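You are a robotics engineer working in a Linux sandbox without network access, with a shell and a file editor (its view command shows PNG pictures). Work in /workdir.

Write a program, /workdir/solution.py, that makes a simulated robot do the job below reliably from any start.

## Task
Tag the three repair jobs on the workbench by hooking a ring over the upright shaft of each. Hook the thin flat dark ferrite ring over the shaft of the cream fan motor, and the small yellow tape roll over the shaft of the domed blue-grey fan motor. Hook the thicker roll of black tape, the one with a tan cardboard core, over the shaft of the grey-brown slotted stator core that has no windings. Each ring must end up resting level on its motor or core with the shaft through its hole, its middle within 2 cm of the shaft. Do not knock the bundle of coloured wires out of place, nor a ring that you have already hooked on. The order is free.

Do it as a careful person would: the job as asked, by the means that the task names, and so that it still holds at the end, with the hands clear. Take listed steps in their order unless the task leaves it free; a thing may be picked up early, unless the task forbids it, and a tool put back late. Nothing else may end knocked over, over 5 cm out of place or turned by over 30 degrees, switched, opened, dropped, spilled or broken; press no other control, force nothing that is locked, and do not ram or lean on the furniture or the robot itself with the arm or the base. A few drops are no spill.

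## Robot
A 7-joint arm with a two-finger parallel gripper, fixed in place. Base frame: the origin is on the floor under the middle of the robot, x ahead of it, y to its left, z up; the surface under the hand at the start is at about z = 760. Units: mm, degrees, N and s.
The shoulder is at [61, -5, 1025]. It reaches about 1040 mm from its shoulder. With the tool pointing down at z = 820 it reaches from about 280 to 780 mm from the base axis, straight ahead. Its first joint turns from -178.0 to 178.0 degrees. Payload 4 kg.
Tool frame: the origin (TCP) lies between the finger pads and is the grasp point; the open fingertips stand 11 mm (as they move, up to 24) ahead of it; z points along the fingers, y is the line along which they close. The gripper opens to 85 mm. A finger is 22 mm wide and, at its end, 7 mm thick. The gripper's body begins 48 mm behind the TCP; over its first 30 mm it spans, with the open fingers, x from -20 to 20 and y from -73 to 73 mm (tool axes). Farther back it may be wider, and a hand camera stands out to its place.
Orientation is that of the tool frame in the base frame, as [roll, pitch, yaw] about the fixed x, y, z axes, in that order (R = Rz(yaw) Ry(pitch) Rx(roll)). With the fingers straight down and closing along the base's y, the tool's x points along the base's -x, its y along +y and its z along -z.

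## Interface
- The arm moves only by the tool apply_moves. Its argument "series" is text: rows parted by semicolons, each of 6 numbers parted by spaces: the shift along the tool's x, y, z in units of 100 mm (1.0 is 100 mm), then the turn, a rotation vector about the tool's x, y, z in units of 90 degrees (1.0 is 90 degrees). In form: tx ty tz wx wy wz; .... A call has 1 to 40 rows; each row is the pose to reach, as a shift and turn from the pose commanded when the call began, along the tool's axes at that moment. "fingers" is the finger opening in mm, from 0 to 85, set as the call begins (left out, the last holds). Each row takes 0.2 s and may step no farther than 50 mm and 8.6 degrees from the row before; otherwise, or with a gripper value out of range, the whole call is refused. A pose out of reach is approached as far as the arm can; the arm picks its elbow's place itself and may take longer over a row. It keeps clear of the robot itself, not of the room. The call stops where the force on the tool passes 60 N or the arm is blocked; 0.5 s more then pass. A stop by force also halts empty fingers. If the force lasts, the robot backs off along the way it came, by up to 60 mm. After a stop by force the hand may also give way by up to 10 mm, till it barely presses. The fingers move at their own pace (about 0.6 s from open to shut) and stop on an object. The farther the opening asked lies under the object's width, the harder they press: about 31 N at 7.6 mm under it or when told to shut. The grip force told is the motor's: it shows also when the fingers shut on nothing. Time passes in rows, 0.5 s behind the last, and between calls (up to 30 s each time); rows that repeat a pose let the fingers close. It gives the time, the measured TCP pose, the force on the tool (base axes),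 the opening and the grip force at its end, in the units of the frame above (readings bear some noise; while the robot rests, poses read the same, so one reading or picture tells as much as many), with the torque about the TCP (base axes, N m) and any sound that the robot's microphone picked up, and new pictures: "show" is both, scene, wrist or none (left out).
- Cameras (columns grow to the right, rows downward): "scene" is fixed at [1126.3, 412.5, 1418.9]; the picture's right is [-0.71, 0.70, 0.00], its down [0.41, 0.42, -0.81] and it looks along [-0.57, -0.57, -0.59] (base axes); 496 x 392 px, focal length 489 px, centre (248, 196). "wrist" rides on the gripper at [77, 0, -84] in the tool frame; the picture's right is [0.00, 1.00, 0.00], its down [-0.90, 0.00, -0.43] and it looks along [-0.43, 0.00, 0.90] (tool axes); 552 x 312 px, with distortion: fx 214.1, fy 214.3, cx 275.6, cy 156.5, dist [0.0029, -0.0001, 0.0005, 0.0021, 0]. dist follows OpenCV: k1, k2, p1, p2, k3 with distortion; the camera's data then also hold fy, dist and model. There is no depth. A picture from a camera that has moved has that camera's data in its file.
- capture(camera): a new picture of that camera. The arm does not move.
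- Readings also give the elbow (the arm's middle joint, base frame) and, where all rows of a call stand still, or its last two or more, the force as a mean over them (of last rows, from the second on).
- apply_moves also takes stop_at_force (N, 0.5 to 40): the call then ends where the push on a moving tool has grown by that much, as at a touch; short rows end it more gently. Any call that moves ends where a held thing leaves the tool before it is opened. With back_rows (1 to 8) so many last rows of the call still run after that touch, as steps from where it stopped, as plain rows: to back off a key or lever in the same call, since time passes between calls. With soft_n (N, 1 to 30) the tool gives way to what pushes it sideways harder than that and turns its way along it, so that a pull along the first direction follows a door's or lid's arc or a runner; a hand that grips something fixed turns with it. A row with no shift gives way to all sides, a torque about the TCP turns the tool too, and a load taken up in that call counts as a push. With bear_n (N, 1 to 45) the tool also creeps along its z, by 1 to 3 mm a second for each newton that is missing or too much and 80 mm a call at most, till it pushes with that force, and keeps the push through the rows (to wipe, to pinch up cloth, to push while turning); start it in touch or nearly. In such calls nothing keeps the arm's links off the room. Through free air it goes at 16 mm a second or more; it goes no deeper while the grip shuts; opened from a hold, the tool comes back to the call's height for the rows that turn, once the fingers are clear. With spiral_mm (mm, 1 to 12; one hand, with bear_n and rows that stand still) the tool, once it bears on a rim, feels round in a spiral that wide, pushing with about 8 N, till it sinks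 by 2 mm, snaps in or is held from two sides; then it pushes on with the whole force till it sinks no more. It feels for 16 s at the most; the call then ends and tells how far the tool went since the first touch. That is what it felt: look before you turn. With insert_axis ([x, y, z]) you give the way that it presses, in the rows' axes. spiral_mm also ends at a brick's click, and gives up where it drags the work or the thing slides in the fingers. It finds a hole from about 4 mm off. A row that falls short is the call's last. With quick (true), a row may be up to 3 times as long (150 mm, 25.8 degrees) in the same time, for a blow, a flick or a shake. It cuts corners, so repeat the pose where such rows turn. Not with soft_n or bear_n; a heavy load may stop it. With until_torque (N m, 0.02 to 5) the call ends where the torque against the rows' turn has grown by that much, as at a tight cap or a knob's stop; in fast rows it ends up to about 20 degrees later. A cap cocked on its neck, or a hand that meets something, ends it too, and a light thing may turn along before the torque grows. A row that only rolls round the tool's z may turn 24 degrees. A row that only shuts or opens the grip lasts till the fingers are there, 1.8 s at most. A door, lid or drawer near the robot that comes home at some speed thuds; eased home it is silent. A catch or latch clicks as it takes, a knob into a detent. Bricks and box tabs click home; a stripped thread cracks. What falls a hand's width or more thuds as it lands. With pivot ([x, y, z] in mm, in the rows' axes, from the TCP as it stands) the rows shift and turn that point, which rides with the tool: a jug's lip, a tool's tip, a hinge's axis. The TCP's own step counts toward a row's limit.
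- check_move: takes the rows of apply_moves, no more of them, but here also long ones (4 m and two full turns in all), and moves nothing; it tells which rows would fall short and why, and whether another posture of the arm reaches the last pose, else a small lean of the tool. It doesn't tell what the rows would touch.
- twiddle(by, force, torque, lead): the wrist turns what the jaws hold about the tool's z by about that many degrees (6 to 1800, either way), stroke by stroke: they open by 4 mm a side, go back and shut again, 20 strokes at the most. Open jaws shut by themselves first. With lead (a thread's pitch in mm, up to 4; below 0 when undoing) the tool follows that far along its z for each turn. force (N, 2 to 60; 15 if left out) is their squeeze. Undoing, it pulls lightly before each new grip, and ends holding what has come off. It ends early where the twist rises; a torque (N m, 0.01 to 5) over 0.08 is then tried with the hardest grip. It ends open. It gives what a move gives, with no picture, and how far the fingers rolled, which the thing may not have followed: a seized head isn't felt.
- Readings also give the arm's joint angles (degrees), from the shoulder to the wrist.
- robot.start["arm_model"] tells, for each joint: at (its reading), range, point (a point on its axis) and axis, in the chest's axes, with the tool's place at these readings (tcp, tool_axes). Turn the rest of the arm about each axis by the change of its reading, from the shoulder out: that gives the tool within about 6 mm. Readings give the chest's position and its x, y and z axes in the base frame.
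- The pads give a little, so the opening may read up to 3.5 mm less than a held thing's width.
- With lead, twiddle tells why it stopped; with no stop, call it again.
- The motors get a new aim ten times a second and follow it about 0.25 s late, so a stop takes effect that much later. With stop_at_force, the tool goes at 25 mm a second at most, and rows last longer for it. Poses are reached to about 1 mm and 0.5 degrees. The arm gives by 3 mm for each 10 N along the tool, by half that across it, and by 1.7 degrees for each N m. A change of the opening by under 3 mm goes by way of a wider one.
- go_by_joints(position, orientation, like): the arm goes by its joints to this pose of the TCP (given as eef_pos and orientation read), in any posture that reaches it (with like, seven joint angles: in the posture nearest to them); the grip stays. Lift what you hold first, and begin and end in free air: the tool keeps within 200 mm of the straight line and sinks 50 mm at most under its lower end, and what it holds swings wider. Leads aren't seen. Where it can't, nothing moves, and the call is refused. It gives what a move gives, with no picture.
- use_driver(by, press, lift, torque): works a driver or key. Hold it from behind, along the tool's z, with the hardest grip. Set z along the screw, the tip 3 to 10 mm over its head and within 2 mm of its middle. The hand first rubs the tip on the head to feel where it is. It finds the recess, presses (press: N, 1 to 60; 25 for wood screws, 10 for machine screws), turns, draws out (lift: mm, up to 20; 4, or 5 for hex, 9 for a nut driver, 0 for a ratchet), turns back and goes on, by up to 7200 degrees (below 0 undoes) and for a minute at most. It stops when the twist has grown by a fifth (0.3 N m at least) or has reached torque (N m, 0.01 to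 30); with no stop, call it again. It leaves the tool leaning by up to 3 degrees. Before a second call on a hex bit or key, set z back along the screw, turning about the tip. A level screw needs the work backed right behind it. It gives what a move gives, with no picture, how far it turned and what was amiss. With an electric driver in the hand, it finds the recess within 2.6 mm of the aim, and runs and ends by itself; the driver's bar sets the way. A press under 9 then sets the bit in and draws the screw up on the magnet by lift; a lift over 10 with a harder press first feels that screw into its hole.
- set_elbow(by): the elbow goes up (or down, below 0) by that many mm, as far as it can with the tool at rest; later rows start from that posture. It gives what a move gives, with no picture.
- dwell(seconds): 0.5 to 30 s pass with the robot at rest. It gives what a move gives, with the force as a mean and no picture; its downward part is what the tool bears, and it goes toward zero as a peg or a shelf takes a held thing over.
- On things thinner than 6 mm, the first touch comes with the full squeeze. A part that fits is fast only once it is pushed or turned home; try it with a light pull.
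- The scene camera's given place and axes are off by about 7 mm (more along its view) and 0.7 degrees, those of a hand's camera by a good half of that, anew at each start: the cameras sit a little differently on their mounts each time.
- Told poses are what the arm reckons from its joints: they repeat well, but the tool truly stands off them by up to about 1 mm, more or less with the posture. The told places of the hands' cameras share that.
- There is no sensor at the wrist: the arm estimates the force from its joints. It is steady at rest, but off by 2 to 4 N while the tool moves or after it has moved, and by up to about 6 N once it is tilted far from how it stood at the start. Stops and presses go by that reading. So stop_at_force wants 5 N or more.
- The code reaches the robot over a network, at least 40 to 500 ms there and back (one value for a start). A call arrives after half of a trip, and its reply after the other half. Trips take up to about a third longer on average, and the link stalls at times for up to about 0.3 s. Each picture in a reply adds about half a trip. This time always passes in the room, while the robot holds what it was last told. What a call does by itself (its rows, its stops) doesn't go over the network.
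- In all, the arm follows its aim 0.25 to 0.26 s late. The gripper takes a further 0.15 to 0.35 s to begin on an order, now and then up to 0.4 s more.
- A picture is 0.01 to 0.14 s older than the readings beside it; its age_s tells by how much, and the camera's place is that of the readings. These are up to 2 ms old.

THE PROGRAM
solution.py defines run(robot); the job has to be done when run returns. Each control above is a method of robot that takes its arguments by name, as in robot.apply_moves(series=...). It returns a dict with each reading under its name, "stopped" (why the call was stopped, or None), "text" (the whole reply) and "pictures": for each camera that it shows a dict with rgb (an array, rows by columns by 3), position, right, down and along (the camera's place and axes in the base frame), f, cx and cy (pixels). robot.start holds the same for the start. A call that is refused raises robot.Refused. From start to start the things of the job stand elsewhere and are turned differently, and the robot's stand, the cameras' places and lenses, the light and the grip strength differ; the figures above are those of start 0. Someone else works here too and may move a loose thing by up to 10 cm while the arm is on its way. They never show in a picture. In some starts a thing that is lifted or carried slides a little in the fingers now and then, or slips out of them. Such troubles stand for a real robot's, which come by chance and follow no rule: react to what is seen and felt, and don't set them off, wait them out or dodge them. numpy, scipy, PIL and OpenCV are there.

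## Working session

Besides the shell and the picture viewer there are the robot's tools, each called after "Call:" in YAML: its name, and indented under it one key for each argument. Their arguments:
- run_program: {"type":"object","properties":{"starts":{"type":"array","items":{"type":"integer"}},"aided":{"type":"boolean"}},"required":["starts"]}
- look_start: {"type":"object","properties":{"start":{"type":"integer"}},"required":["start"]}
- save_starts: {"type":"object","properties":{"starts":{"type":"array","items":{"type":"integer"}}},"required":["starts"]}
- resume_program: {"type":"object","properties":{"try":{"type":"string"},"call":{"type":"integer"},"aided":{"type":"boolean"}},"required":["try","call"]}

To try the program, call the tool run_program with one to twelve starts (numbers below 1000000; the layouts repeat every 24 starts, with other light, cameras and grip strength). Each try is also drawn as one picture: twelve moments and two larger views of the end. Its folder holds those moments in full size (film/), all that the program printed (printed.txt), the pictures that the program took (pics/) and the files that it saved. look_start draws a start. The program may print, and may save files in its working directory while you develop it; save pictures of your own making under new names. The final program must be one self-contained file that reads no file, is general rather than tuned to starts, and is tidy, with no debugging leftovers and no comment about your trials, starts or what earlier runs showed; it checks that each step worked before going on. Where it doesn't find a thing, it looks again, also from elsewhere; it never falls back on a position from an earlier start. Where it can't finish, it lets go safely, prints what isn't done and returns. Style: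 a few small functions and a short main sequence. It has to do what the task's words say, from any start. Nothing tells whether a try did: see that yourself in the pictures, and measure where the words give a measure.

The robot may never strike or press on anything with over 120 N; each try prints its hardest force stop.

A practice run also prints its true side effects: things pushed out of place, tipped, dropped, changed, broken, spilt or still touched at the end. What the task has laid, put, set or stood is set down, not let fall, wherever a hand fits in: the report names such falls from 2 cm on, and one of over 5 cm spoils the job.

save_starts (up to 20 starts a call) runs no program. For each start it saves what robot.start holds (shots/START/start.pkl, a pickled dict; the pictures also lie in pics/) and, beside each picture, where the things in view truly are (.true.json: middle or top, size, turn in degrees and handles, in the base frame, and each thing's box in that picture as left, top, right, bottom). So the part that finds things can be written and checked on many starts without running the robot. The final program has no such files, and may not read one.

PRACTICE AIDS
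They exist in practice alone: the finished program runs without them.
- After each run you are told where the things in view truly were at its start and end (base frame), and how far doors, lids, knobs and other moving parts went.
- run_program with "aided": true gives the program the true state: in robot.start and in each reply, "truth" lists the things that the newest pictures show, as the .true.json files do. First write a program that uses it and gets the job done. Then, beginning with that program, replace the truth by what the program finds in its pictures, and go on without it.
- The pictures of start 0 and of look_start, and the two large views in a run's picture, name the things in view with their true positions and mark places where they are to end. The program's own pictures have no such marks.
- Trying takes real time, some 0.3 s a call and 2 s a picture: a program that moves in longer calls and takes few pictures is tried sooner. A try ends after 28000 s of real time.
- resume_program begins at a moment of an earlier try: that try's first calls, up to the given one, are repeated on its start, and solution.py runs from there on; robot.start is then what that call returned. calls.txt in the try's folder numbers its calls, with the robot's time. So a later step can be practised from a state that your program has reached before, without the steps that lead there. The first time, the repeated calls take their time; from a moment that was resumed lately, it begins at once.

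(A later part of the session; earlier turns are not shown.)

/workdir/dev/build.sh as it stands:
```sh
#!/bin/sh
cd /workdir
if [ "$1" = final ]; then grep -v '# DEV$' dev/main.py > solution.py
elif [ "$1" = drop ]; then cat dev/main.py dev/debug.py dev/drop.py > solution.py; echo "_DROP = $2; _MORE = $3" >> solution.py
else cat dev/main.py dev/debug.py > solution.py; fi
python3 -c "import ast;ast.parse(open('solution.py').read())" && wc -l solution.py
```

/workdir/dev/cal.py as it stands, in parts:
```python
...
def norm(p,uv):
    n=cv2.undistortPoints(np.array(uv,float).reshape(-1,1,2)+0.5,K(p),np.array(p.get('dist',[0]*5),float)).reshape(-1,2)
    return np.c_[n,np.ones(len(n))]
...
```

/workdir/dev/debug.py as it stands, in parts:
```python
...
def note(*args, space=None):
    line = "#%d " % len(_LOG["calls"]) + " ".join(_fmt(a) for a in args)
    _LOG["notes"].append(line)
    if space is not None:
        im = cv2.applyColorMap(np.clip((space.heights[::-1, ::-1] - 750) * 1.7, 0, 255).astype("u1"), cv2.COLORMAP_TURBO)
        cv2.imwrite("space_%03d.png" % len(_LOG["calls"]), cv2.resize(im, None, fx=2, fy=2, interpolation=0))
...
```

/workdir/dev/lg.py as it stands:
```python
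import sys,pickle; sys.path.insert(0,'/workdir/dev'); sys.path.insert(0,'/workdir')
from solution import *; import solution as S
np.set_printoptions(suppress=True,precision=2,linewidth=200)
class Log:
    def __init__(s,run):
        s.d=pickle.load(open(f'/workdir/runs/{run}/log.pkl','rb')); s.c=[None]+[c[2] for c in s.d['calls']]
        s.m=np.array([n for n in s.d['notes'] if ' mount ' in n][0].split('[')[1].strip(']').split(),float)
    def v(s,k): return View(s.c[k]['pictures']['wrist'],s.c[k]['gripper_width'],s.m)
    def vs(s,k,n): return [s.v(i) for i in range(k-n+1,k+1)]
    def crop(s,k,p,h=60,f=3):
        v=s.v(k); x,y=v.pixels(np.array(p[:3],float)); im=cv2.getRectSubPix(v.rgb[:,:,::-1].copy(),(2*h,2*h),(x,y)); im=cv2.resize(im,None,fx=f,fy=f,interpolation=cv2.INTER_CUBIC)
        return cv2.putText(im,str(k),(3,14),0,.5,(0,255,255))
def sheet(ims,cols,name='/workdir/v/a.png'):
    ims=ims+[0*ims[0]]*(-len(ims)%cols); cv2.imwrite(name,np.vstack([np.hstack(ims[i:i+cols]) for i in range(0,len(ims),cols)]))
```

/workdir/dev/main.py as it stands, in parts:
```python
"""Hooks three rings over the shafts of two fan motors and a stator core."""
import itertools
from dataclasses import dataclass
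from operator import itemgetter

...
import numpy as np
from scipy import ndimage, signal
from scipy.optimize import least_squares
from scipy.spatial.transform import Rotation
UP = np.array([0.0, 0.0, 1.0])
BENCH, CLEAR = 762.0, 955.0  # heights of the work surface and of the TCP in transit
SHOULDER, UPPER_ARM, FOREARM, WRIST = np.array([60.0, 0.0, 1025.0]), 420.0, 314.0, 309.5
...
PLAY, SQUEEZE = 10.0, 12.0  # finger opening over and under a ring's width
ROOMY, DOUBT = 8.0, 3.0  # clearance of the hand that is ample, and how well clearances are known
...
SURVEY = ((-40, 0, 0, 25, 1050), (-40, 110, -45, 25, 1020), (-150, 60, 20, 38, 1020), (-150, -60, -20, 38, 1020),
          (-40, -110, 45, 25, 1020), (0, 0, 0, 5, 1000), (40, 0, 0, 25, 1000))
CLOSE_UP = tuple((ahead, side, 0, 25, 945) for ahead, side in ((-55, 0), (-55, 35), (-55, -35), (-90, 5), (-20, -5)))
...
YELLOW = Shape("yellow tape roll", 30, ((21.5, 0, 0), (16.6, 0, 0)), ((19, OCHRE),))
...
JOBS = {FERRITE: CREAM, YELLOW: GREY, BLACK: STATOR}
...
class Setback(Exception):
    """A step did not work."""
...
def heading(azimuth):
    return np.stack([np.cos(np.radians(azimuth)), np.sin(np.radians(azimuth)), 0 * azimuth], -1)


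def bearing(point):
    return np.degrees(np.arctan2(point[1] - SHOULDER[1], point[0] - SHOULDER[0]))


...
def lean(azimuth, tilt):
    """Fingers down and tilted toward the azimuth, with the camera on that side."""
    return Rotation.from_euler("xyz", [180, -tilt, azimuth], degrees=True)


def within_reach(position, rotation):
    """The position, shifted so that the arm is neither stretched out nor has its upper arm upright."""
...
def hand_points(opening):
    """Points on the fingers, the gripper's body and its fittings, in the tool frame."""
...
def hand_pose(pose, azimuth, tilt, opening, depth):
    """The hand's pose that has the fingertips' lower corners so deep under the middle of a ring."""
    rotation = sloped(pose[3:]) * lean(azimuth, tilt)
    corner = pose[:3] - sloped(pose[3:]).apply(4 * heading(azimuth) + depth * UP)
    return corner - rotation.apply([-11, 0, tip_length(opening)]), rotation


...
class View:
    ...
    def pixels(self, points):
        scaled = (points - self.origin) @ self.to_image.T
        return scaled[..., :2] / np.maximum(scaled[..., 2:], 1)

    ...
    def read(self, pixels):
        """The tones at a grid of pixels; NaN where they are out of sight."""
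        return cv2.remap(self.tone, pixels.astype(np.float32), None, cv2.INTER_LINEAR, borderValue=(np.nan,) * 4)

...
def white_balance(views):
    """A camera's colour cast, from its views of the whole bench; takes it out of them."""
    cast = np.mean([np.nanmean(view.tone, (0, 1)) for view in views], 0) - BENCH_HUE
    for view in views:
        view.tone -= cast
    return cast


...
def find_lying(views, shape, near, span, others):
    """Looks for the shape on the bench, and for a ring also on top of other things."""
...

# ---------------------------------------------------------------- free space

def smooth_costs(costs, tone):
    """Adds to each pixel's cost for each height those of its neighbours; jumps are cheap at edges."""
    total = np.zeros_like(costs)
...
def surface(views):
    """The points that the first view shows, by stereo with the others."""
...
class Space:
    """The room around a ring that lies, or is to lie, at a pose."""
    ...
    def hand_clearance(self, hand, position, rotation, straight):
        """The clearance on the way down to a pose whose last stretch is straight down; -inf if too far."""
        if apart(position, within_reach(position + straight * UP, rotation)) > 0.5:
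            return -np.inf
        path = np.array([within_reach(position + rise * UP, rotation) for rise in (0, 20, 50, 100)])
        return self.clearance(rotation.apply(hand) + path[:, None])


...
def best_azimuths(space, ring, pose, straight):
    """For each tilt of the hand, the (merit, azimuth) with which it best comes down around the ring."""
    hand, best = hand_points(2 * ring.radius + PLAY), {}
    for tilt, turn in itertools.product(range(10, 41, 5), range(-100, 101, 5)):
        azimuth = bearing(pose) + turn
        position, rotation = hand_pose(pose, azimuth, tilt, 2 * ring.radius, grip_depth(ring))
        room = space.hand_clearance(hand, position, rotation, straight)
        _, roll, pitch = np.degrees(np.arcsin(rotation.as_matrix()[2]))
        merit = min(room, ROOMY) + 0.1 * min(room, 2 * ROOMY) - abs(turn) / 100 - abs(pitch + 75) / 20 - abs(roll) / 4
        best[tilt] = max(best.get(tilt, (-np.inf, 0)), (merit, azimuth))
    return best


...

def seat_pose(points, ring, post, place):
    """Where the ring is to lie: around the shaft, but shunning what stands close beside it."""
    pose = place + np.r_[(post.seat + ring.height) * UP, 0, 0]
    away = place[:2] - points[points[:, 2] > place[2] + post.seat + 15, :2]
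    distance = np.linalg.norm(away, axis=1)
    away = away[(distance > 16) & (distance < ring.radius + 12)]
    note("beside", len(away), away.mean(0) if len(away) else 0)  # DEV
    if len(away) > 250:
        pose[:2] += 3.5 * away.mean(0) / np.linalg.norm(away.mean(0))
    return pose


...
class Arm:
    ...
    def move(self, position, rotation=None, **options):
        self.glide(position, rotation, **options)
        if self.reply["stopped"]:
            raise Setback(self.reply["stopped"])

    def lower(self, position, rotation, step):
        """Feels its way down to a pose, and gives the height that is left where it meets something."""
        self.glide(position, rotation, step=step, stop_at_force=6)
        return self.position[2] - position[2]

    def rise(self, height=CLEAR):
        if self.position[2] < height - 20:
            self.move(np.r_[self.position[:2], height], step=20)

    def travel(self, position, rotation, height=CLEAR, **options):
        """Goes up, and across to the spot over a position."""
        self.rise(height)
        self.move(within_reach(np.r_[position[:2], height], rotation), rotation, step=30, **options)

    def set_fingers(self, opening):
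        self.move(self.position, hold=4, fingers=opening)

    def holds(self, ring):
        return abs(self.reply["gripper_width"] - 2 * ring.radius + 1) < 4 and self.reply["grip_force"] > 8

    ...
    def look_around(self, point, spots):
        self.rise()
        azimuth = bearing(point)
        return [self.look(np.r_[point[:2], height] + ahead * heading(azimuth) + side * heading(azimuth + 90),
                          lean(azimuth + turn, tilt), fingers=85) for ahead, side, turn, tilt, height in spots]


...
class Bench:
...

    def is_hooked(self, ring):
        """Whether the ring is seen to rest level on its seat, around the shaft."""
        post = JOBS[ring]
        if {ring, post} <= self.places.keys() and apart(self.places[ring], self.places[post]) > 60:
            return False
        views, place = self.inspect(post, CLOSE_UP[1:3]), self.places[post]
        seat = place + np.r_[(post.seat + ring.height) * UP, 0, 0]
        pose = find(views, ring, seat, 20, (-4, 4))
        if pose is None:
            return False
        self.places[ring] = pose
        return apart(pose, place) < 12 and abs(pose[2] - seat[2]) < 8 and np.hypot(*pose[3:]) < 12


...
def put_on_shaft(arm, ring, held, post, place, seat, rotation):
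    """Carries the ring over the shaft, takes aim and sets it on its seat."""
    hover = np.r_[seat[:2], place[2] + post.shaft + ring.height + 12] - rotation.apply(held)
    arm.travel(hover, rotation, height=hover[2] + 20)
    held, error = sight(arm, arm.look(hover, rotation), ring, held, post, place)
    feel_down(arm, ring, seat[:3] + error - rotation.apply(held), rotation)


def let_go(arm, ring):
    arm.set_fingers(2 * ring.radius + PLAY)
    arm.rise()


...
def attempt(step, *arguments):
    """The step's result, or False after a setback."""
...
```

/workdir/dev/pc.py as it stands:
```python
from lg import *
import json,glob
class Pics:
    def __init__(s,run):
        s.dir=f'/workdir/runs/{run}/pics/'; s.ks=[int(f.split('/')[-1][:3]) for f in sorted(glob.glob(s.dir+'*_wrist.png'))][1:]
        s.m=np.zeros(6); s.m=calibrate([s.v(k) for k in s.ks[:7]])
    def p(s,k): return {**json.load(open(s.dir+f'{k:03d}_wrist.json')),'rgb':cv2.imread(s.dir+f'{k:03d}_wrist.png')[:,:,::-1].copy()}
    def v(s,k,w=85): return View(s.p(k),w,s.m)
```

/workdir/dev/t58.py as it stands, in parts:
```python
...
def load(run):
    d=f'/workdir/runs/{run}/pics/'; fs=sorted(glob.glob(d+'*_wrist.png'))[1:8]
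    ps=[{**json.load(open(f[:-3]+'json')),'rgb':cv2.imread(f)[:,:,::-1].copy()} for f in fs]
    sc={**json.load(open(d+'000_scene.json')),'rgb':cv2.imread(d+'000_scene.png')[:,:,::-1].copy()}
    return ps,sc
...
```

View /workdir/v/a.png

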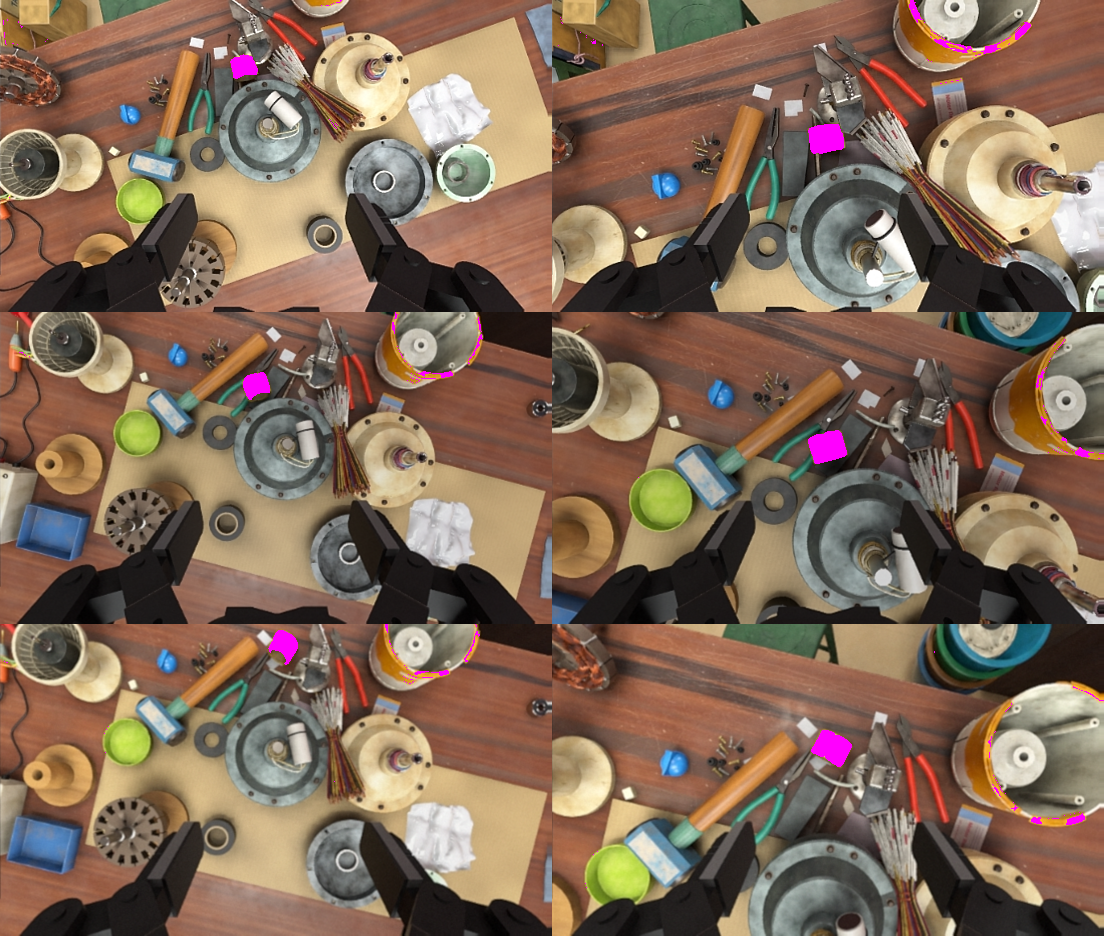

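```bash
cd /workdir/dev; cat > tip.py <<'E'
from pc import *
from scipy import special
import time
def is_yellow(tone):
    red, green, blue = np.moveaxis(np.nan_to_num(tone), -1, 0)
    return (green - blue > 0.75) & (abs(red - green - 0.19) < 0.1)


def wall_cover(ring, lie, eye, spots):
    """How surely the lines of sight to these spots meet the outer wall of a ring on its side."""
    axes = Rotation.from_euler("yz", lie[3:], degrees=True).as_matrix()
    start, rays = (eye - lie[:3]) @ axes, (spots - eye) @ axes
    rays = rays / np.linalg.norm(rays[:, 1:], axis=1, keepdims=True)
    miss = abs(rays[:, 1] * start[2] - rays[:, 2] * start[1])
    entry = -rays[:, 1:] @ start[1:] - np.sqrt(np.maximum(ring.radius ** 2 - miss ** 2, 0))
    return special.expit(np.minimum(ring.radius - miss, ring.height / 2 - abs(start[0] + entry * rays[:, 0])))


def find_tipped(views, near, span):
    """The yellow roll's lie (its middle, and the dip and azimuth of its axis) from the colour of its wall."""
    def patches(middle, span, cell):
        spots = np.r_[middle[:2], BENCH + YELLOW.radius] + np.mgrid[-span:span:cell, -span:span:cell, :1].T[0]
        return spots.reshape(-1, 3), np.array([is_yellow(view.read(view.pixels(spots))) for view in views], float)

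    spots, masks = patches(near, span, 3)
    guess = spots[cv2.blur(masks.sum(0), (9, 9)).argmax()]
    spots, masks = patches(guess, 45, 1.5)
    fit = min((least_squares(lambda lie: np.ravel([wall_cover(YELLOW, lie, view.origin, spots) for view in views])
                             - masks.ravel(), np.r_[guess, 0, azimuth], ftol=1e-4) for azimuth in range(0, 180, 45)),
              key=itemgetter("cost"))
    print('   ',fit.x, fit.cost*2/max(masks.sum(),1), masks.sum((1,2)))
    return fit.x if fit.cost < 0.15 * masks.sum() else None
E
cat > t65.py <<'E'
from tip import *
import re
for run in ['027_start%d'%k for k in (1,5,9,3,2,0)]:
    L=Log(run); n=len(L.c)-1
    ks=[k for k in range(n-13,n+1) if L.c[k].get('pictures')][-12:]
    T=eval(open(f'/workdir/runs/{run}/printed.txt').read().splitlines()[-1]); print(run,T)
    vs=[L.v(k) for k in ks]; cast=white_balance(vs[:7])
    for v in vs[7:]: v.tone-=cast
    t=time.time(); v=vs[0]; c=v.origin+v.told[:,2]*(BENCH-v.origin[2])/v.told[2,2]
    a=find_tipped(vs[:7],c,350); b=find_tipped(vs[7:],np.array(T['centre']),60); print(time.time()-t)
P=Pics('026_start72'); print('72 truth 964 -39 782 yaw -118')
for g,c,s in (([84,85,86,88,89],(910,-14),150),([90,91,93,94,95],(910,-14),150),([96,98,99,100,101,103,104],(780,-80),350)):
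    find_tipped([P.v(k) for k in g],np.array(c),s)
E
python3 t65.py
```

```text
027_start1 {'name': 'yellow tape roll', 'centre': [872.0, -225.0, 786.0], 'size': [43.0, 43.0, 30.0], 'yaw': -99.0, 'tilt': 95, 'foot_top_z': [756.0, 816.0]}
    [ 871.01 -225.42  786.37   -3.15   -5.88] 0.13723525579121149 [603. 631. 641. 570. 615. 407. 609.]
    [ 872.05 -225.07  782.36   -2.14   -6.73] 0.08600779107770166 [606. 623. 583. 622. 575.]
3.107966423034668
027_start5 {'name': 'yellow tape roll', 'centre': [843.0, 241.0, 793.0], 'size': [43.0, 43.0, 30.0], 'yaw': 123.0, 'tilt': 90, 'foot_top_z': [767.0, 820.0]}
    [843.54 240.83 790.88 -10.48  33.98] 0.3007028264499255 [652. 622. 501. 648. 425. 617. 629.]
    [841.99 239.8  792.48  -3.66  32.88] 0.0700430750029411 [665. 677. 668. 653. 675.]
3.3194549083709717
027_start9 {'name': 'yellow tape roll', 'centre': [935.0, 204.0, 782.0], 'size': [43.0, 43.0, 30.0], 'yaw': -103.0, 'tilt': 91, 'foot_top_z': [753.0, 810.0]}
    [936.5  205.63 775.31   2.77 165.83] 0.38944975003005855 [659. 372. 563. 651. 684.   0. 662.]
    [935.14 204.35 778.77  -0.98 164.88] 0.10691688216250399 [566. 595. 540. 595. 554.]
4.349745750427246
027_start3 {'name': 'yellow tape roll', 'centre': [860.0, 175.0, 781.0], 'size': [43.0, 43.0, 30.0], 'yaw': 64.0, 'tilt': 15, 'foot_top_z': [759.0, 802.0]}
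    [986.27 -75.63 745.26  47.86 -36.66] 1.475097074871547 [120.   0. 180. 226.  21.   0.  91.]
    [863.04 174.12 742.55  81.9   59.61] 0.8719163253106601 [15. 83.  0. 18. 35.]
8.241489171981812
027_start2 {'name': 'yellow tape roll', 'centre': [842.0, -163.0, 788.0], 'size': [43.0, 43.0, 30.0], 'yaw': 83.0, 'tilt': 3, 'foot_top_z': [772.0, 804.0]}
    [ 836.68 -127.95  685.47  -74.05  227.11] 1.2077506908503595 [ 22.  53. 198.  66.   6.   0.   0.]
    [ 761.66 -227.72  720.34  -73.49   54.04] 29.514915552782227 [0. 0. 0. 0. 0.]
9.397281408309937
027_start0 {'name': 'yellow tape roll', 'centre': [1851.0, 4.0, 22.0], 'size': [43.0, 43.0, 30.0], 'yaw': -17.0, 'tilt': 90, 'foot_top_z': [-7.0, 50.0]}
    [1000.25 -297.76  772.07  -45.1   136.43] 2.0428866979729996 [ 91.   0. 107.   0.  69.   0. 125.]
    [2017.38  -53.26  723.6   -16.8   175.92] 10.168967208312276 [0. 0. 0. 0. 0.]
7.548460006713867
72 truth 964 -39 782 yaw -118
    [967.33 -35.87 777.22   0.53 152.6 ] 0.18813586414311334 [650. 632. 595. 645. 226.]
    [953.03 -36.99 788.99 -39.97 169.24] 0.9123305526106609 [626.   0.   0. 148.   0.]
    [986.97 -61.51 760.76 -37.92 154.84] 8.434172378835822 [ 0.  0.  0. 89.  0.  0.  0.]
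```

```bash
cd /workdir; grep -n "def approach" -A135 dev/main.py | grep -n "DEV" ; python3 - <<'E'
p='dev/main.py'; s=open(p).read()
def rep(a,b):
    global s
    assert s.count(a)==1,(a,s.count(a)); s=s.replace(a,b)
rep("import itertools\n","import itertools\nfrom contextlib import contextmanager\n")
rep("from scipy import ndimage, signal\n","from scipy import ndimage, signal, special\n")
rep('''

# ---------------------------------------------------------------- free space
''','''

def yellow_patches(views, near, span, cell):
    """A grid of spots around a place, and for each view where it shows the yellow roll's bright wall."""
    spots = np.r_[near[:2], BENCH + YELLOW.radius] + np.mgrid[-span:span:cell, -span:span:cell, :1].T[0]
    red, green, blue = np.moveaxis([view.read(view.pixels(spots)) for view in views], -1, 0)
    return spots.reshape(-1, 3), 1.0 * ((green - blue > 0.75) & (abs(red - green - 0.19) < 0.1))


def wall_cover(ring, lie, eye, spots):
    """How surely the lines of sight to these spots meet the outer wall of a ring on its side."""
    axes = Rotation.from_euler("yz", lie[3:], degrees=True).as_matrix()
    start, rays = (eye - lie[:3]) @ axes, (spots - eye) @ axes
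    rays /= np.linalg.norm(rays[:, 1:], axis=1, keepdims=True)
    miss = abs(rays[:, 1] * start[2] - rays[:, 2] * start[1])
    entry = -rays[:, 1:] @ start[1:] - np.sqrt(np.maximum(ring.radius ** 2 - miss ** 2, 0))
    return special.expit(np.minimum(ring.radius - miss, ring.height / 2 - abs(start[0] + entry * rays[:, 0])))


def find_tipped(views, near):
    """The lie of the yellow roll on its side: its middle, and the dip and azimuth of its axis; or None."""
    spots, patches = yellow_patches(views, near, 50, 1.5)

    def misses(lie):
        return np.ravel([wall_cover(YELLOW, lie, view.origin, spots) for view in views]) - patches.ravel()

    fit = min((least_squares(misses, np.r_[near, 0, azimuth], ftol=1e-4) for azimuth in range(0, 180, 45)),
              key=itemgetter("cost"))
    axis = Rotation.from_euler("yz", fit.x[3:], degrees=True).apply([1, 0, 0])
    axis *= np.sign(axis @ heading(bearing(near)))
    lie = np.r_[fit.x[:3], np.degrees([-np.arcsin(axis[2]), np.arctan2(axis[1], axis[0])])]
    note("tipped", lie, fit.cost / max(patches.sum(), 1))  # DEV
    return lie if fit.cost < 0.2 * patches.sum() else None


# ---------------------------------------------------------------- free space
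''')
rep('''def seat_pose(points''','''def plan_turnover(points, ring, lie, places):
    """The hand's (tilt, position, rotation) for a grip across a tipped roll, leaning along its axis."""
    pose, width = np.r_[lie[:3] + ring.height / 2 * UP, 0, 0], 2 * ring.radius
    space, hand, options = Space(points, ring, pose, places), hand_points(width + PLAY), []
    for tilt, turn in itertools.product(np.arange(max(25 - lie[3], 10), 61, 5), range(-15, 16, 5)):
        position, rotation = hand_pose(pose, lie[4] + turn, tilt, width, ring.height / 2 + 7)
        room = space.hand_clearance(hand, position, rotation, 15)
        options.append((min(room, ROOMY) + tilt / 50 - abs(turn) / 5, tilt, position, rotation))
    merit, *grip = max(options, key=itemgetter(0), default=(-np.inf,))
    note("turnover", merit, *grip[:2], space=space)  # DEV
    if merit < -DOUBT:
        raise Setback(f"there is no room to take the tipped {ring.name}")
    return grip


def seat_pose(points''')
rep('''    def is_hooked(self, ring):''','''    def yellow_spot(self):
        """The place where a look over the bench shows most of the yellow roll's wall."""
        spots, patches = yellow_patches(self.arm.look_around(self.middle, SURVEY), self.middle, 400, 3)
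        votes = cv2.blur(patches.sum(0), (9, 9))
        note("votes", votes.max(), spots[votes.argmax()])  # DEV
        if votes.max() < 1.5:
            raise Setback(f"the {YELLOW.name} does not lie on its side on the bench")
        return spots[votes.argmax()]

    def bare_spot(self):
        """A place between the robot and the work that is bare for a hand's length to either side."""
        for azimuth in bearing(self.middle) + np.array([0, 20, -20, 40, -40]):
            spot = np.r_[SHOULDER[:2], BENCH] + 430 * heading(azimuth)
            offsets = surface(self.arm.look_around(spot, CLOSE_UP)) - spot
            near = (abs(offsets @ heading(azimuth)) < 50) & (abs(offsets @ heading(azimuth + 90)) < 150)
            note("bare", spot, near.sum(), (offsets[near, 2] > 10).sum())  # DEV
            if np.sum(offsets[near, 2] > 10) < 0.01 * near.sum():
                return spot
        raise Setback("there is no bare spot on the bench")

    def lies_flat(self, ring):
        return ring in self.places and np.hypot(*self.places[ring][3:]) < 30

    def is_hooked(self, ring):''')
open(p,'w').write(s)
E
grep -n "def approach" dev/main.py; sed -n '/^def approach/,$p' dev/main.py
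```

```text
45:666-    note("sight", share, seen)  # DEV
56:677-        note("left", left, nudge)  # DEV
92:713-        note("grip", merit, azimuth, tilt, placings[tilt], space=space)  # DEV
95:716-            note("drag", better, pull)  # DEV
111:732-    note("placings", [(t, *v) for t, v in placings.items()], space=space)  # DEV
694:def approach(arm, ring, pose, azimuth, tilt, opening, depth):
def approach(arm, ring, pose, azimuth, tilt, opening, depth):
    """Brings the fingertips down at a ring after a last look at it; gives its pose as then seen."""
    position, rotation = hand_pose(pose, azimuth, tilt, opening, depth)
    arm.travel(position, rotation, fingers=2 * ring.radius + PLAY)
    above = within_reach(position + 70 * UP, rotation)
    seen = find([arm.look(above, rotation)], ring, pose, 10)
    if seen is None or apart(seen, pose) > 5:
        raise Setback(f"the {ring.name} has moved")
    pose = np.r_[seen[:2], pose[2:]]
    position, rotation = hand_pose(pose, azimuth, tilt, opening, depth)
    arm.set_fingers(opening)
    if arm.lower(position + 10 * UP, rotation, step=5) > 5 or arm.lower(position, rotation, step=1.5) > 7:
        raise Setback(f"the fingers met something over the {ring.name}")
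    return pose


def drag(arm, ring, pose, azimuth, tilt, length):
    """Slides a ring back with the corner of the shut fingers in its hole; gives its new pose."""
    approach(arm, ring, pose, azimuth, tilt, 0, 4.5)
    way = -length * heading(azimuth)
    arm.glide(arm.position + way - 4 * heading(azimuth), step=4, stop_at_force=8)
    arm.move(arm.position + 3 * heading(azimuth) + 15 * UP)
    return pose + np.r_[way, 0, 0]


def pick(arm, ring, pose, azimuth, tilt):
    """Takes a ring by its outside, a thin one after touching its support; gives it in the tool frame."""
    width = 2 * ring.radius
    pose = approach(arm, ring, pose, azimuth, tilt, width + PLAY, grip_depth(ring) + (4 if ring.thin else 1))
    advance = arm.rotation.apply([0, 0, tip_length(width) - tip_length(width + PLAY)])
    arm.move(arm.position - advance + 0.8 * UP)
    arm.set_fingers(width - SQUEEZE)
    if not arm.holds(ring):
        raise Setback(f"the fingers missed the {ring.name}")
    return arm.rotation.inv().apply(pose[:3] - arm.position) * [1, 0, 1]


def sight(arm, view, ring, held, post, place):
    """From one picture: the held ring's place in the tool frame, and how far the post is off its place."""
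    pose = find([view], ring, np.r_[arm.position + arm.rotation.apply(held), 0, 0], 16, (-8, -3, 2))
    if pose is None or np.hypot(*pose[3:]) > 16:
        raise Setback(f"the {ring.name} has slipped in the fingers")
    view.hide(pose[:3] + np.vstack([circle(ring.radius + 1), circle(ring.radius + 1) - ring.height * UP]))
    share, seen = refine([view], post, place)
    note("sight", share, seen)  # DEV
    if share < 0.5 or apart(seen, place) > 5:
        raise Setback(f"the {post.name} has moved")
    return arm.rotation.inv().apply(pose[:3] - arm.position), np.r_[(seen - place)[:2], 0]


def feel_down(arm, ring, position, rotation):
    """Lowers the held ring to its seat, trying a little to the side wherever it catches."""
    for nudge in (np.zeros(3), *circle(2.5, 6), np.zeros(3), *circle(4.5, 8), np.zeros(3)):
        arm.move(np.r_[(position + nudge)[:2], arm.position[2] + 4], rotation)
        left = arm.lower(position + nudge - 8 * UP, rotation, step=2.5) - 8
        note("left", left, nudge)  # DEV
        if not arm.holds(ring):
            raise Setback(f"the {ring.name} has slipped from the fingers")
        if left < 11:
            return
    raise Setback(f"the {ring.name} does not go down over the shaft")


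def put_on_shaft(arm, ring, held, post, place, seat, rotation):
    """Carries the ring over the shaft, takes aim and sets it on its seat."""
    hover = np.r_[seat[:2], place[2] + post.shaft + ring.height + 12] - rotation.apply(held)
    arm.travel(hover, rotation, height=hover[2] + 20)
    held, error = sight(arm, arm.look(hover, rotation), ring, held, post, place)
    feel_down(arm, ring, seat[:3] + error - rotation.apply(held), rotation)


def let_go(arm, ring):
    arm.set_fingers(2 * ring.radius + PLAY)
    arm.rise()


def put_back(arm, position, rotation):
    """Sets the held ring down where it was taken."""
    arm.travel(position, rotation, height=CLEAR + 15)
    arm.move(position + 40 * UP, rotation, step=20)
    arm.lower(position - 3 * UP, rotation, step=2.5)


def make_room(arm, bench, ring, placings, post_points):
    """Finds a grip on the ring with room for the hand, pulling the ring into the open if need be."""
    for _ in range(3):
        points, pose = np.vstack([surface(bench.inspect(ring)), post_points]), bench.places[ring]
        if np.hypot(*pose[3:]) < 10:
            pose[3:] = 0
        space = Space(points, ring, pose, bench.places)
        merit, azimuth, tilt = plan_grip(space, ring, pose, placings)
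        note("grip", merit, azimuth, tilt, placings[tilt], space=space)  # DEV
        if merit < ROOMY - 3 and pose[2] - ring.height < BENCH + 5:
            better, *pull = plan_drag(space, ring, pose, placings)
            note("drag", better, pull)  # DEV
            if better > merit + 2:
                bench.places[ring] = drag(arm, ring, pose, *pull)
                continue
        if merit > -DOUBT:
            return pose, azimuth, tilt
    raise Setback(f"there is no room to take the {ring.name}")


def hook(arm, bench, ring):
    """Takes one ring and sets it over its shaft."""
    post = JOBS[ring]
    points, place = surface(bench.inspect(post)), bench.places[post]
    seat = seat_pose(points, ring, post, place)
    space = Space(points, ring, seat, bench.places)
    placings = plan_placings(space, ring, post, seat)
    note("placings", [(t, *v) for t, v in placings.items()], space=space)  # DEV
    pose, azimuth, tilt = make_room(arm, bench, ring, placings, points[apart(points.T, place) < post.radius - 10])
    held = pick(arm, ring, pose, azimuth, tilt)
    taken_at = arm.position, arm.rotation
    try:
        put_on_shaft(arm, ring, held, post, place, seat, lean(*placings[tilt][1:]))
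    except Setback:
        if arm.holds(ring):
            put_back(arm, *taken_at)
        raise
    finally:
        bench.places[ring] = np.r_[arm.position + arm.rotation.apply(held), 0, 0]
        let_go(arm, ring)


def attempt(step, *arguments):
    """The step's result, or False after a setback."""
    try:
        return step(*arguments)
    except Setback as setback:
        print(f"Setback: {setback}")
        return False


def hook_and_check(arm, bench, ring):
    """Tries a few times, each time from a fresh posture, until the ring is seen on its shaft or is lost."""
    for _ in range(4):
        attempt(hook, arm, bench, ring)
        if attempt(bench.is_hooked, ring):
            return
        attempt(arm.face, bench.middle)
        if ring not in bench.places:
            return


def run(robot):
    arm = Arm(robot)
    bench = Bench(arm)
    attempt(arm.face, bench.middle)
    undone = list(JOBS)
    for _ in range(3):
        for ring in undone:
            hook_and_check(arm, bench, ring)
        undone = [ring for ring in reversed(JOBS) if not attempt(bench.is_hooked, ring)]
        if not undone:
            break
    attempt(arm.rise, CLEAR + 100)
    for ring in undone:
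        print(f"Not done: the {ring.name} is not on the {JOBS[ring].name}.")
```

```bash
cd /workdir; python3 - <<'E'
p='dev/main.py'; s=open(p).read()
def rep(a,b):
    global s
    assert s.count(a)==1,(a,s.count(a)); s=s.replace(a,b)
rep('''def approach(arm, ring, pose, azimuth, tilt, opening, depth):
''','''def descend(arm, ring, position, rotation):
    if arm.lower(position + 10 * UP, rotation, step=5) > 5 or arm.lower(position, rotation, step=1.5) > 7:
        raise Setback(f"the fingers met something over the {ring.name}")


def grip(arm, ring, point):
    """Shuts the fingers on the ring; gives a point on its middle plane in the tool frame."""
    arm.set_fingers(2 * ring.radius - SQUEEZE)
    if not arm.holds(ring):
        raise Setback(f"the fingers missed the {ring.name}")
    return arm.rotation.inv().apply(point - arm.position) * [1, 0, 1]


def approach(arm, ring, pose, azimuth, tilt, opening, depth):
''')
rep('''    position, rotation = hand_pose(pose, azimuth, tilt, opening, depth)
    arm.set_fingers(opening)
    if arm.lower(position + 10 * UP, rotation, step=5) > 5 or arm.lower(position, rotation, step=1.5) > 7:
        raise Setback(f"the fingers met something over the {ring.name}")
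    return pose
''','''    arm.set_fingers(opening)
    descend(arm, ring, *hand_pose(pose, azimuth, tilt, opening, depth))
    return pose
''')
rep('''    arm.set_fingers(width - SQUEEZE)
    if not arm.holds(ring):
        raise Setback(f"the fingers missed the {ring.name}")
    return arm.rotation.inv().apply(pose[:3] - arm.position) * [1, 0, 1]
''','''    return grip(arm, ring, pose[:3])
''')
rep('''def let_go(arm, ring):
    arm.set_fingers(2 * ring.radius + PLAY)
    arm.rise()


def put_back(arm, position, rotation):
    """Sets the held ring down where it was taken."""
    arm.travel(position, rotation, height=CLEAR + 15)
    arm.move(position + 40 * UP, rotation, step=20)
    arm.lower(position - 3 * UP, rotation, step=2.5)
''','''def set_down(arm, position, rotation):
    arm.travel(position, rotation, height=CLEAR + 15)
    arm.move(position + 40 * UP, rotation, step=20)
    arm.lower(position - 3 * UP, rotation, step=2.5)


@contextmanager
def carrying(arm, bench, ring, held):
    """Lets the ring go after the steps within; if they fail, it first goes back to where it was taken."""
    taken_at = arm.position, arm.rotation
    try:
        yield
    except Setback:
        if arm.holds(ring):
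            set_down(arm, *taken_at)
        raise
    finally:
        bench.places[ring] = np.r_[arm.position + arm.rotation.apply(held), 0, 0]
        arm.set_fingers(2 * ring.radius + PLAY)
        arm.rise()


def stand_up(arm, bench):
    """Takes the yellow roll from where it lies on its side, and turns it onto its face on a bare spot."""
    near, spot = bench.yellow_spot(), bench.bare_spot()
    views = arm.look_around(near, CLOSE_UP)
    lie = find_tipped(views, near)
    tilt, position, rotation = plan_turnover(surface(views), YELLOW, lie, bench.places)
    arm.travel(position, rotation, fingers=2 * YELLOW.radius + PLAY)
    arm.move(within_reach(position + 70 * UP, rotation))
    descend(arm, YELLOW, position, rotation)
    held = grip(arm, YELLOW, lie[:3])
    upright = lean(bearing(spot) + 90, max(tilt + lie[3] - 90, -35))
    with carrying(arm, bench, YELLOW, held):
        set_down(arm, spot + (YELLOW.height / 2 - 3) * UP - upright.apply(held), upright)
''')
rep('''    taken_at = arm.position, arm.rotation
    try:
        put_on_shaft(arm, ring, held, post, place, seat, lean(*placings[tilt][1:]))
    except Setback:
        if arm.holds(ring):
            put_back(arm, *taken_at)
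        raise
    finally:
        bench.places[ring] = np.r_[arm.position + arm.rotation.apply(held), 0, 0]
        let_go(arm, ring)
''','''    with carrying(arm, bench, ring, held):
        put_on_shaft(arm, ring, held, post, place, seat, lean(*placings[tilt][1:]))
''')
rep('''        attempt(arm.face, bench.middle)
        if ring not in bench.places:
''','''        attempt(arm.face, bench.middle)
        if ring is YELLOW and not bench.lies_flat(ring):
            attempt(stand_up, arm, bench)
            attempt(arm.face, bench.middle)
        if ring not in bench.places:
''')
rep('''"""The lie of the yellow roll on its side: its middle, and the dip and azimuth of its axis; or None."""''','''"""The lie of the yellow roll on its side: its middle, and the dip and azimuth of its axis."""''')
rep('''    axis = Rotation.from_euler("yz", fit.x[3:], degrees=True).apply([1, 0, 0])
    axis *= np.sign(axis @ heading(bearing(near)))
    lie = np.r_[fit.x[:3], np.degrees([-np.arcsin(axis[2]), np.arctan2(axis[1], axis[0])])]
    note("tipped", lie, fit.cost / max(patches.sum(), 1))  # DEV
    return lie if fit.cost < 0.2 * patches.sum() else None
''','''    note("tipped", fit.x, fit.cost / max(patches.sum(), 1))  # DEV
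    if fit.cost >= 0.2 * patches.sum():
        raise Setback(f"the tipped {YELLOW.name} could not be measured")
    axis = Rotation.from_euler("yz", fit.x[3:], degrees=True).apply([1, 0, 0])
    axis *= np.sign(axis @ heading(bearing(near)))
    return np.r_[fit.x[:3], np.degrees([-np.arcsin(axis[2]), np.arctan2(axis[1], axis[0])])]
''')
rep('''    merit, *grip = max(options, key=itemgetter(0), default=(-np.inf,))
    note("turnover", merit, *grip[:2], space=space)  # DEV
''','''    merit, *best = max(options, key=itemgetter(0), default=(-np.inf,))
    note("turnover", merit, *best[:2], space=space)  # DEV
''')
rep("    return grip\n","    return best\n")
open(p,'w').write(s)
E
grep -n "self.heights" dev/main.py; sh dev/build.sh; cd dev; cat > t66.py <<'E'
from pc import *
S.note=lambda *a,**k: print('    ',*[np.round(x,2) if not isinstance(x,str) else x for x in a])
for run in ['027_start%d'%k for k in (1,5,9,3)]:
    L=Log(run); n=len(L.c)-1
    ks=[k for k in range(n-13,n+1) if L.c[k].get('pictures')][-12:]
    T=eval(open(f'/workdir/runs/{run}/printed.txt').read().splitlines()[-1]); print(run,T)
    vs=[L.v(k) for k in ks]; cast=white_balance(vs[:7])
    for v in vs[7:]: v.tone-=cast
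    v=vs[0]; c=v.origin+v.told[:,2]*(BENCH-v.origin[2])/v.told[2,2]
    places={p:find_lying(vs[:7],p,c,350,()) for p in JOBS.values()}
    spots,patches=yellow_patches(vs[:7],c,400,3); votes=cv2.blur(patches.sum(0),(9,9)); near=spots[votes.argmax()]; print(votes.max(),near)
    try:
        lie=find_tipped(vs[7:],near); print(lie, bearing(lie))
        pts=surface(vs[7:]); pose=np.r_[lie[:3]+15*UP,0,0]; sp=Space(pts,YELLOW,pose,places); hand=hand_points(53)
        for tilt in range(20,61,5): print(tilt,np.array([sp.hand_clearance(hand,*hand_pose(pose,lie[4]+t,tilt,43,22),15) for t in range(-20,21,5)]))
        plan_turnover(pts,YELLOW,lie,places)
    except Setback as e: print(e)
E
python3 t66.py
```

```text
440:        self.heights = heights  # DEV
915 solution.py
027_start1 {'name': 'yellow tape roll', 'centre': [872.0, -225.0, 786.0], 'size': [43.0, 43.0, 30.0], 'yaw': -99.0, 'tilt': 95, 'foot_top_z': [756.0, 816.0]}
     find cream fan motor 0.32 0.76 [ 778.95 -397.1   815.06    0.     -0.  ]
     find blue-grey fan motor 0.55 0.82 [ 752.9  -231.06  815.06   -0.     -0.  ]
     find stator core 0.3 0.87 [591.13 -50.08 846.94  -0.    -0.  ]
6.061728395061728 [ 880.44 -222.16  783.5 ]
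     tipped [ 872.07 -224.98  782.29   -2.03   -6.81] 0.04
[ 872.07 -224.98  782.29   -2.03   -6.81] -15.485375586657131
20 [-inf -inf -inf -inf -inf -inf -inf -inf -inf]
25 [-7.65 -4.6  -5.36 -5.24 -7.36 -6.37 -9.64 -9.25  -inf]
30 [-10.4   -7.02  -5.09  -6.63  -6.86  -8.64 -11.33 -10.63 -10.58]
35 [-12.82 -10.08  -9.58 -12.49 -14.76 -15.33 -14.57 -14.08 -14.87]
40 [-16.65 -17.43 -18.33 -19.9  -23.45 -22.68 -22.42 -22.63 -23.22]
45 [-22.01 -26.42 -27.34 -28.37 -31.27 -31.22 -31.1  -31.16 -31.26]
50 [-27.28 -34.11 -36.3  -37.15 -38.   -38.22 -38.29 -38.18 -37.74]
55 [-33.67 -40.   -45.03 -45.94 -45.77 -45.71 -45.82 -45.92 -44.96]
60 [-40.62 -46.49 -51.63 -53.94 -54.3  -54.34 -54.25 -53.83 -53.05]
     turnover -5.55 27.03 [ 867.69 -224.07  800.44]
there is no room to take the tipped yellow tape roll
027_start5 {'name': 'yellow tape roll', 'centre': [843.0, 241.0, 793.0], 'size': [43.0, 43.0, 30.0], 'yaw': 123.0, 'tilt': 90, 'foot_top_z': [767.0, 820.0]}
     find cream fan motor 0.31 0.74 [776.35   1.11 815.74  -0.     0.  ]
     find blue-grey fan motor 0.53 0.83 [750.28 167.2  815.76   0.    -0.  ]
     find stator core 0.42 0.87 [588.24 348.62 847.81  -0.     0.  ]
5.382716049382716 [844.24 248.15 783.5 ]
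     tipped [841.81 239.62 792.5   -3.05  32.94] 0.04
[841.81 239.62 792.5   -3.05  32.94] 17.03975061399631
20 [ 2.1   3.23  2.04  2.11  1.9  -0.51  -inf  -inf  -inf]
25 [-0.23 -0.2   2.01  0.3   2.06  1.01  1.05  0.45 -0.34]
30 [-3.05 -1.36 -1.13 -2.   -1.32 -0.46 -1.1  -1.92 -1.47]
35 [-5.51 -5.26 -7.09 -9.07 -8.52 -8.15 -8.04 -8.14 -7.37]
40 [ -9.94 -13.38 -15.34 -17.2  -16.77 -16.56 -16.6  -16.88 -15.74]
45 [-18.23 -21.39 -23.42 -25.01 -25.2  -25.16 -25.17 -25.01 -21.83]
50 [-26.8  -29.49 -31.09 -31.35 -31.42 -31.36 -30.98 -29.1  -26.93]
55 [-31.68 -37.68 -37.77 -37.86 -38.01 -38.26 -36.94 -35.46 -33.98]
60 [-37.55 -44.46 -44.93 -45.29 -45.61 -45.93 -44.4  -43.21 -42.13]
     turnover 0.99 28.05 [837.93 236.59 810.63]
027_start9 {'name': 'yellow tape roll', 'centre': [935.0, 204.0, 782.0], 'size': [43.0, 43.0, 30.0], 'yaw': -103.0, 'tilt': 91, 'foot_top_z': [753.0, 810.0]}
     find cream fan motor 0.31 0.71 [777.92   3.88 815.21  -0.01  -0.  ]
     find blue-grey fan motor 0.52 0.8 [751.66 169.8  815.12   0.    -0.  ]
     find stator core 0.47 0.87 [589.47 350.62 847.73   0.     0.  ]
5.197530864197531 [944.07 206.62 783.5 ]
     tipped [934.99 204.35 779.2   -1.16 165.09] 0.05
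[934.99 204.35 779.2    1.16 -14.91] 13.145573226991964
20 [-inf -inf -inf -inf -inf -inf -inf -inf -inf]
25 [-inf -inf -inf -inf -inf -inf -inf -inf -inf]
30 [-inf -inf -inf -inf -inf -inf -inf -inf -inf]
35 [ -inf  -inf  -inf  -inf  -inf  -inf  -inf -8.54 -9.23]
40 [  -inf   -inf   -inf   -inf  -2.16  -4.7   -5.49  -7.6  -10.48]
45 [  -inf   -inf   -inf  -0.86  -2.1   -3.37  -6.13  -6.6  -10.  ]
50 [  -inf   -inf   4.61   1.44  -4.83  -7.45 -10.36  -9.95 -10.06]
55 [  -inf   -inf  -1.03  -2.71  -9.85 -14.81 -16.83 -18.56 -18.78]
60 [  -inf  -5.4   -7.03  -5.94 -15.04 -21.43 -24.43 -27.71 -27.29]
     turnover 3.37 48.84 [922.48 210.16 795.37]
027_start3 {'name': 'yellow tape roll', 'centre': [860.0, 175.0, 781.0], 'size': [43.0, 43.0, 30.0], 'yaw': 64.0, 'tilt': 15, 'foot_top_z': [759.0, 802.0]}
     find cream fan motor 0.3 0.76 [777.16   3.6  812.68   0.01   0.01]
     find blue-grey fan motor 0.51 0.81 [750.95 169.71 813.31   0.     0.  ]
     find stator core 0.45 0.9 [589.18 350.17 846.7   -0.    -0.  ]
0.5925925925925926 [972.46 -42.36 783.5 ]
     tipped [987.19 -59.87 753.23 -47.18 121.22] 0.54
the tipped yellow tape roll could not be measured
```

```bash
cd /workdir/dev; cat > t67.py <<'E'
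from pc import *
import pickle,os
S.note=lambda *a,**k: None
cases=[]
if not os.path.exists('/tmp/cases.pkl'):
  for run in ['027_start%d'%k for k in (1,5,9)]+['026_start72']:
    if run[:3]=='027':
        L=Log(run); n=len(L.c)-1
        ks=[k for k in range(n-13,n+1) if L.c[k].get('pictures')][-12:]
        vs=[L.v(k) for k in ks]
    else:
        P=Pics(run); vs=[P.v(k) for k in P.ks[:7]+[85,86,88,89,90]]
    cast=white_balance(vs[:7])
    for v in vs[7:]: v.tone-=cast
    v=vs[0]; c=v.origin+v.told[:,2]*(BENCH-v.origin[2])/v.told[2,2]
    places={p:find_lying(vs[:7],p,c,350,()) for p in JOBS.values()}
    spots,patches=yellow_patches(vs[7:],c,400,3); votes=cv2.blur(patches.sum(0),(9,9)); near=spots[votes.argmax()]
    lie=find_tipped(vs[7:] if run[:3]=='027' else vs[7:10],near); cases.append((run,lie,surface(vs[7:]),{k.name:v for k,v in places.items()}))
  pickle.dump(cases,open('/tmp/cases.pkl','wb'))
for run,lie,pts,pl in pickle.load(open('/tmp/cases.pkl','rb')):
    places={p:pl[p.name] for p in JOBS.values()}; print(run,lie)
    pose=np.r_[lie[:3]+15*UP,0,0]; sp=Space(pts,YELLOW,pose,places); hand=hand_points(53)
    for ahead,depth in ((0,7),(6,7),(6,5)):
      for roll in (-30,-20,-10,0,10,20,30):
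        o=[]
        for tilt,turn in itertools.product(range(25,61,5),range(-15,16,5)):
            az=lie[4]+turn; R=Rotation.from_rotvec(roll*heading(az),degrees=True)
            p,r=hand_pose(pose+np.r_[ahead*heading(az),0,0],az,tilt,43,15+depth); p=lie[:3]+R.apply(p-lie[:3]); r=R*r
            o.append((round(float(sp.hand_clearance(hand,p,r,15)),1),tilt,turn))
        print(f' {roll}:',max(o),end='')
      print()
E
python3 t67.py
```

```text
027_start1 [ 872.05 -224.98  782.31   -1.96   -6.82]
 -30: (1.4, 30, -15) -20: (-1.4, 30, -10) -10: (-3.7, 30, -5) 0: (-4.6, 25, -15) 10: (-5.4, 25, -5) 20: (-8.7, 25, -10) 30: (-15.4, 25, -10)
 -30: (-0.9, 30, -5) -20: (-2.8, 30, -5) -10: (-4.4, 30, -5) 0: (-6.5, 30, 0) 10: (-7.6, 30, -15) 20: (-7.7, 25, -15) 30: (-13.9, 25, -15)
 -30: (0.1, 35, -15) -20: (-2.3, 35, -15) -10: (-4.0, 30, -5) 0: (-6.3, 30, -5) 10: (-7.3, 30, -15) 20: (-8.3, 25, -15) 30: (-13.7, 25, -15)
027_start5 [841.79 239.62 792.51  -2.98  32.93]
 -30: (10.1, 25, -10) -20: (7.2, 25, -5) -10: (5.3, 25, -5) 0: (2.1, 25, 0) 10: (-0.9, 25, -10) 20: (-1.0, 25, -5) 30: (-4.8, 25, -10)
 -30: (13.8, 25, -10) -20: (10.4, 25, -15) -10: (6.6, 25, -15) 0: (3.2, 25, -15) 10: (0.7, 25, -10) 20: (-0.7, 25, -5) 30: (-3.4, 25, -10)
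 -30: (15.4, 25, -10) -20: (12.2, 25, -15) -10: (8.2, 25, -15) 0: (4.5, 25, -15) 10: (1.6, 25, -10) 20: (-0.1, 25, -5) 30: (-1.6, 25, -10)
027_start9 [934.97 204.35 779.21   1.2  -14.93]
 -30: (1.1, 45, 15) -20: (0.9, 45, 10) -10: (2.8, 55, -5) 0: (4.6, 50, -10) 10: (1.1, 45, -15) 20: (-3.3, 40, -15) 30: (-11.2, 35, -15)
 -30: (-1.5, 50, 10) -20: (3.8, 45, 10) -10: (4.1, 55, -5) 0: (2.1, 55, -10) 10: (-0.8, 45, -15) 20: (-5.0, 40, -15) 30: (-11.5, 40, -15)
 -30: (-0.7, 50, 10) -20: (4.4, 45, 10) -10: (4.8, 55, -5) 0: (2.9, 55, -10) 10: (-0.7, 45, -15) 20: (-3.7, 40, -15) 30: (-11.5, 40, -15)
026_start72 [965.74 -36.21 780.5   -1.81 -27.13]
 -30: (-10.1, 50, 15) -20: (-7.9, 45, 10) -10: (-4.8, 40, 15) 0: (-1.2, 40, 15) 10: (1.3, 35, 10) 20: (-1.6, 30, 0) 30: (-9.5, 25, -5)
 -30: (-11.6, 45, 15) -20: (-8.1, 45, 15) -10: (-5.3, 40, 15) 0: (-1.0, 50, -10) 10: (-0.6, 40, 0) 20: (-1.4, 30, -5) 30: (-9.3, 25, -10)
 -30: (-10.8, 45, 15) -20: (-7.2, 50, 15) -10: (-4.2, 40, 15) 0: (-0.3, 50, -10) 10: (0.4, 35, 0) 20: (-0.8, 30, -5) 30: (-8.9, 25, -15)
```

```bash
cd /workdir; python3 - <<'E'
p='dev/main.py'; s=open(p).read()
a=s.index('    pose, width = np.r_[lie[:3] + ring.height / 2 * UP, 0, 0], 2 * ring.radius'); b=s.index('    merit, *best = max(options')
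s=s[:a]+'''    space = Space(points, ring, np.r_[lie[:3] + (ring.height - ring.radius) * UP, 0, 0], places)
    hand, tilts, options = hand_points(2 * ring.radius + PLAY), np.arange(max(23 - lie[3], 10), 61, 5), []
    for tilt, turn, roll in itertools.product(tilts, range(-15, 16, 5), range(-20, 21, 10)):
        azimuth = lie[4] + turn
        position, rotation = hand_pose(np.r_[lie[:3], roll * heading(azimuth)[:2]], azimuth, tilt, 2 * ring.radius, 5)
        room = space.hand_clearance(hand, position, rotation, 15)
        options.append((min(room, ROOMY) + tilt / 25 - abs(turn) / 10 - abs(roll) / 20, tilt, position, rotation))
'''+s[b:]
open(p,'w').write(s)
E
sh dev/build.sh; cat dev/n.sh
```

```text
916 solution.py
#!/bin/sh
# compact notes
sed -E 's/stopped in row ([0-9]+): the force on the tool.*/FORCE\1/; s/ None$//; s/ +/ /g; s/\[ /[/g; s/ \]/]/g; s/ (fan motor|tape roll|ring|core)//' $1/notes.txt
```

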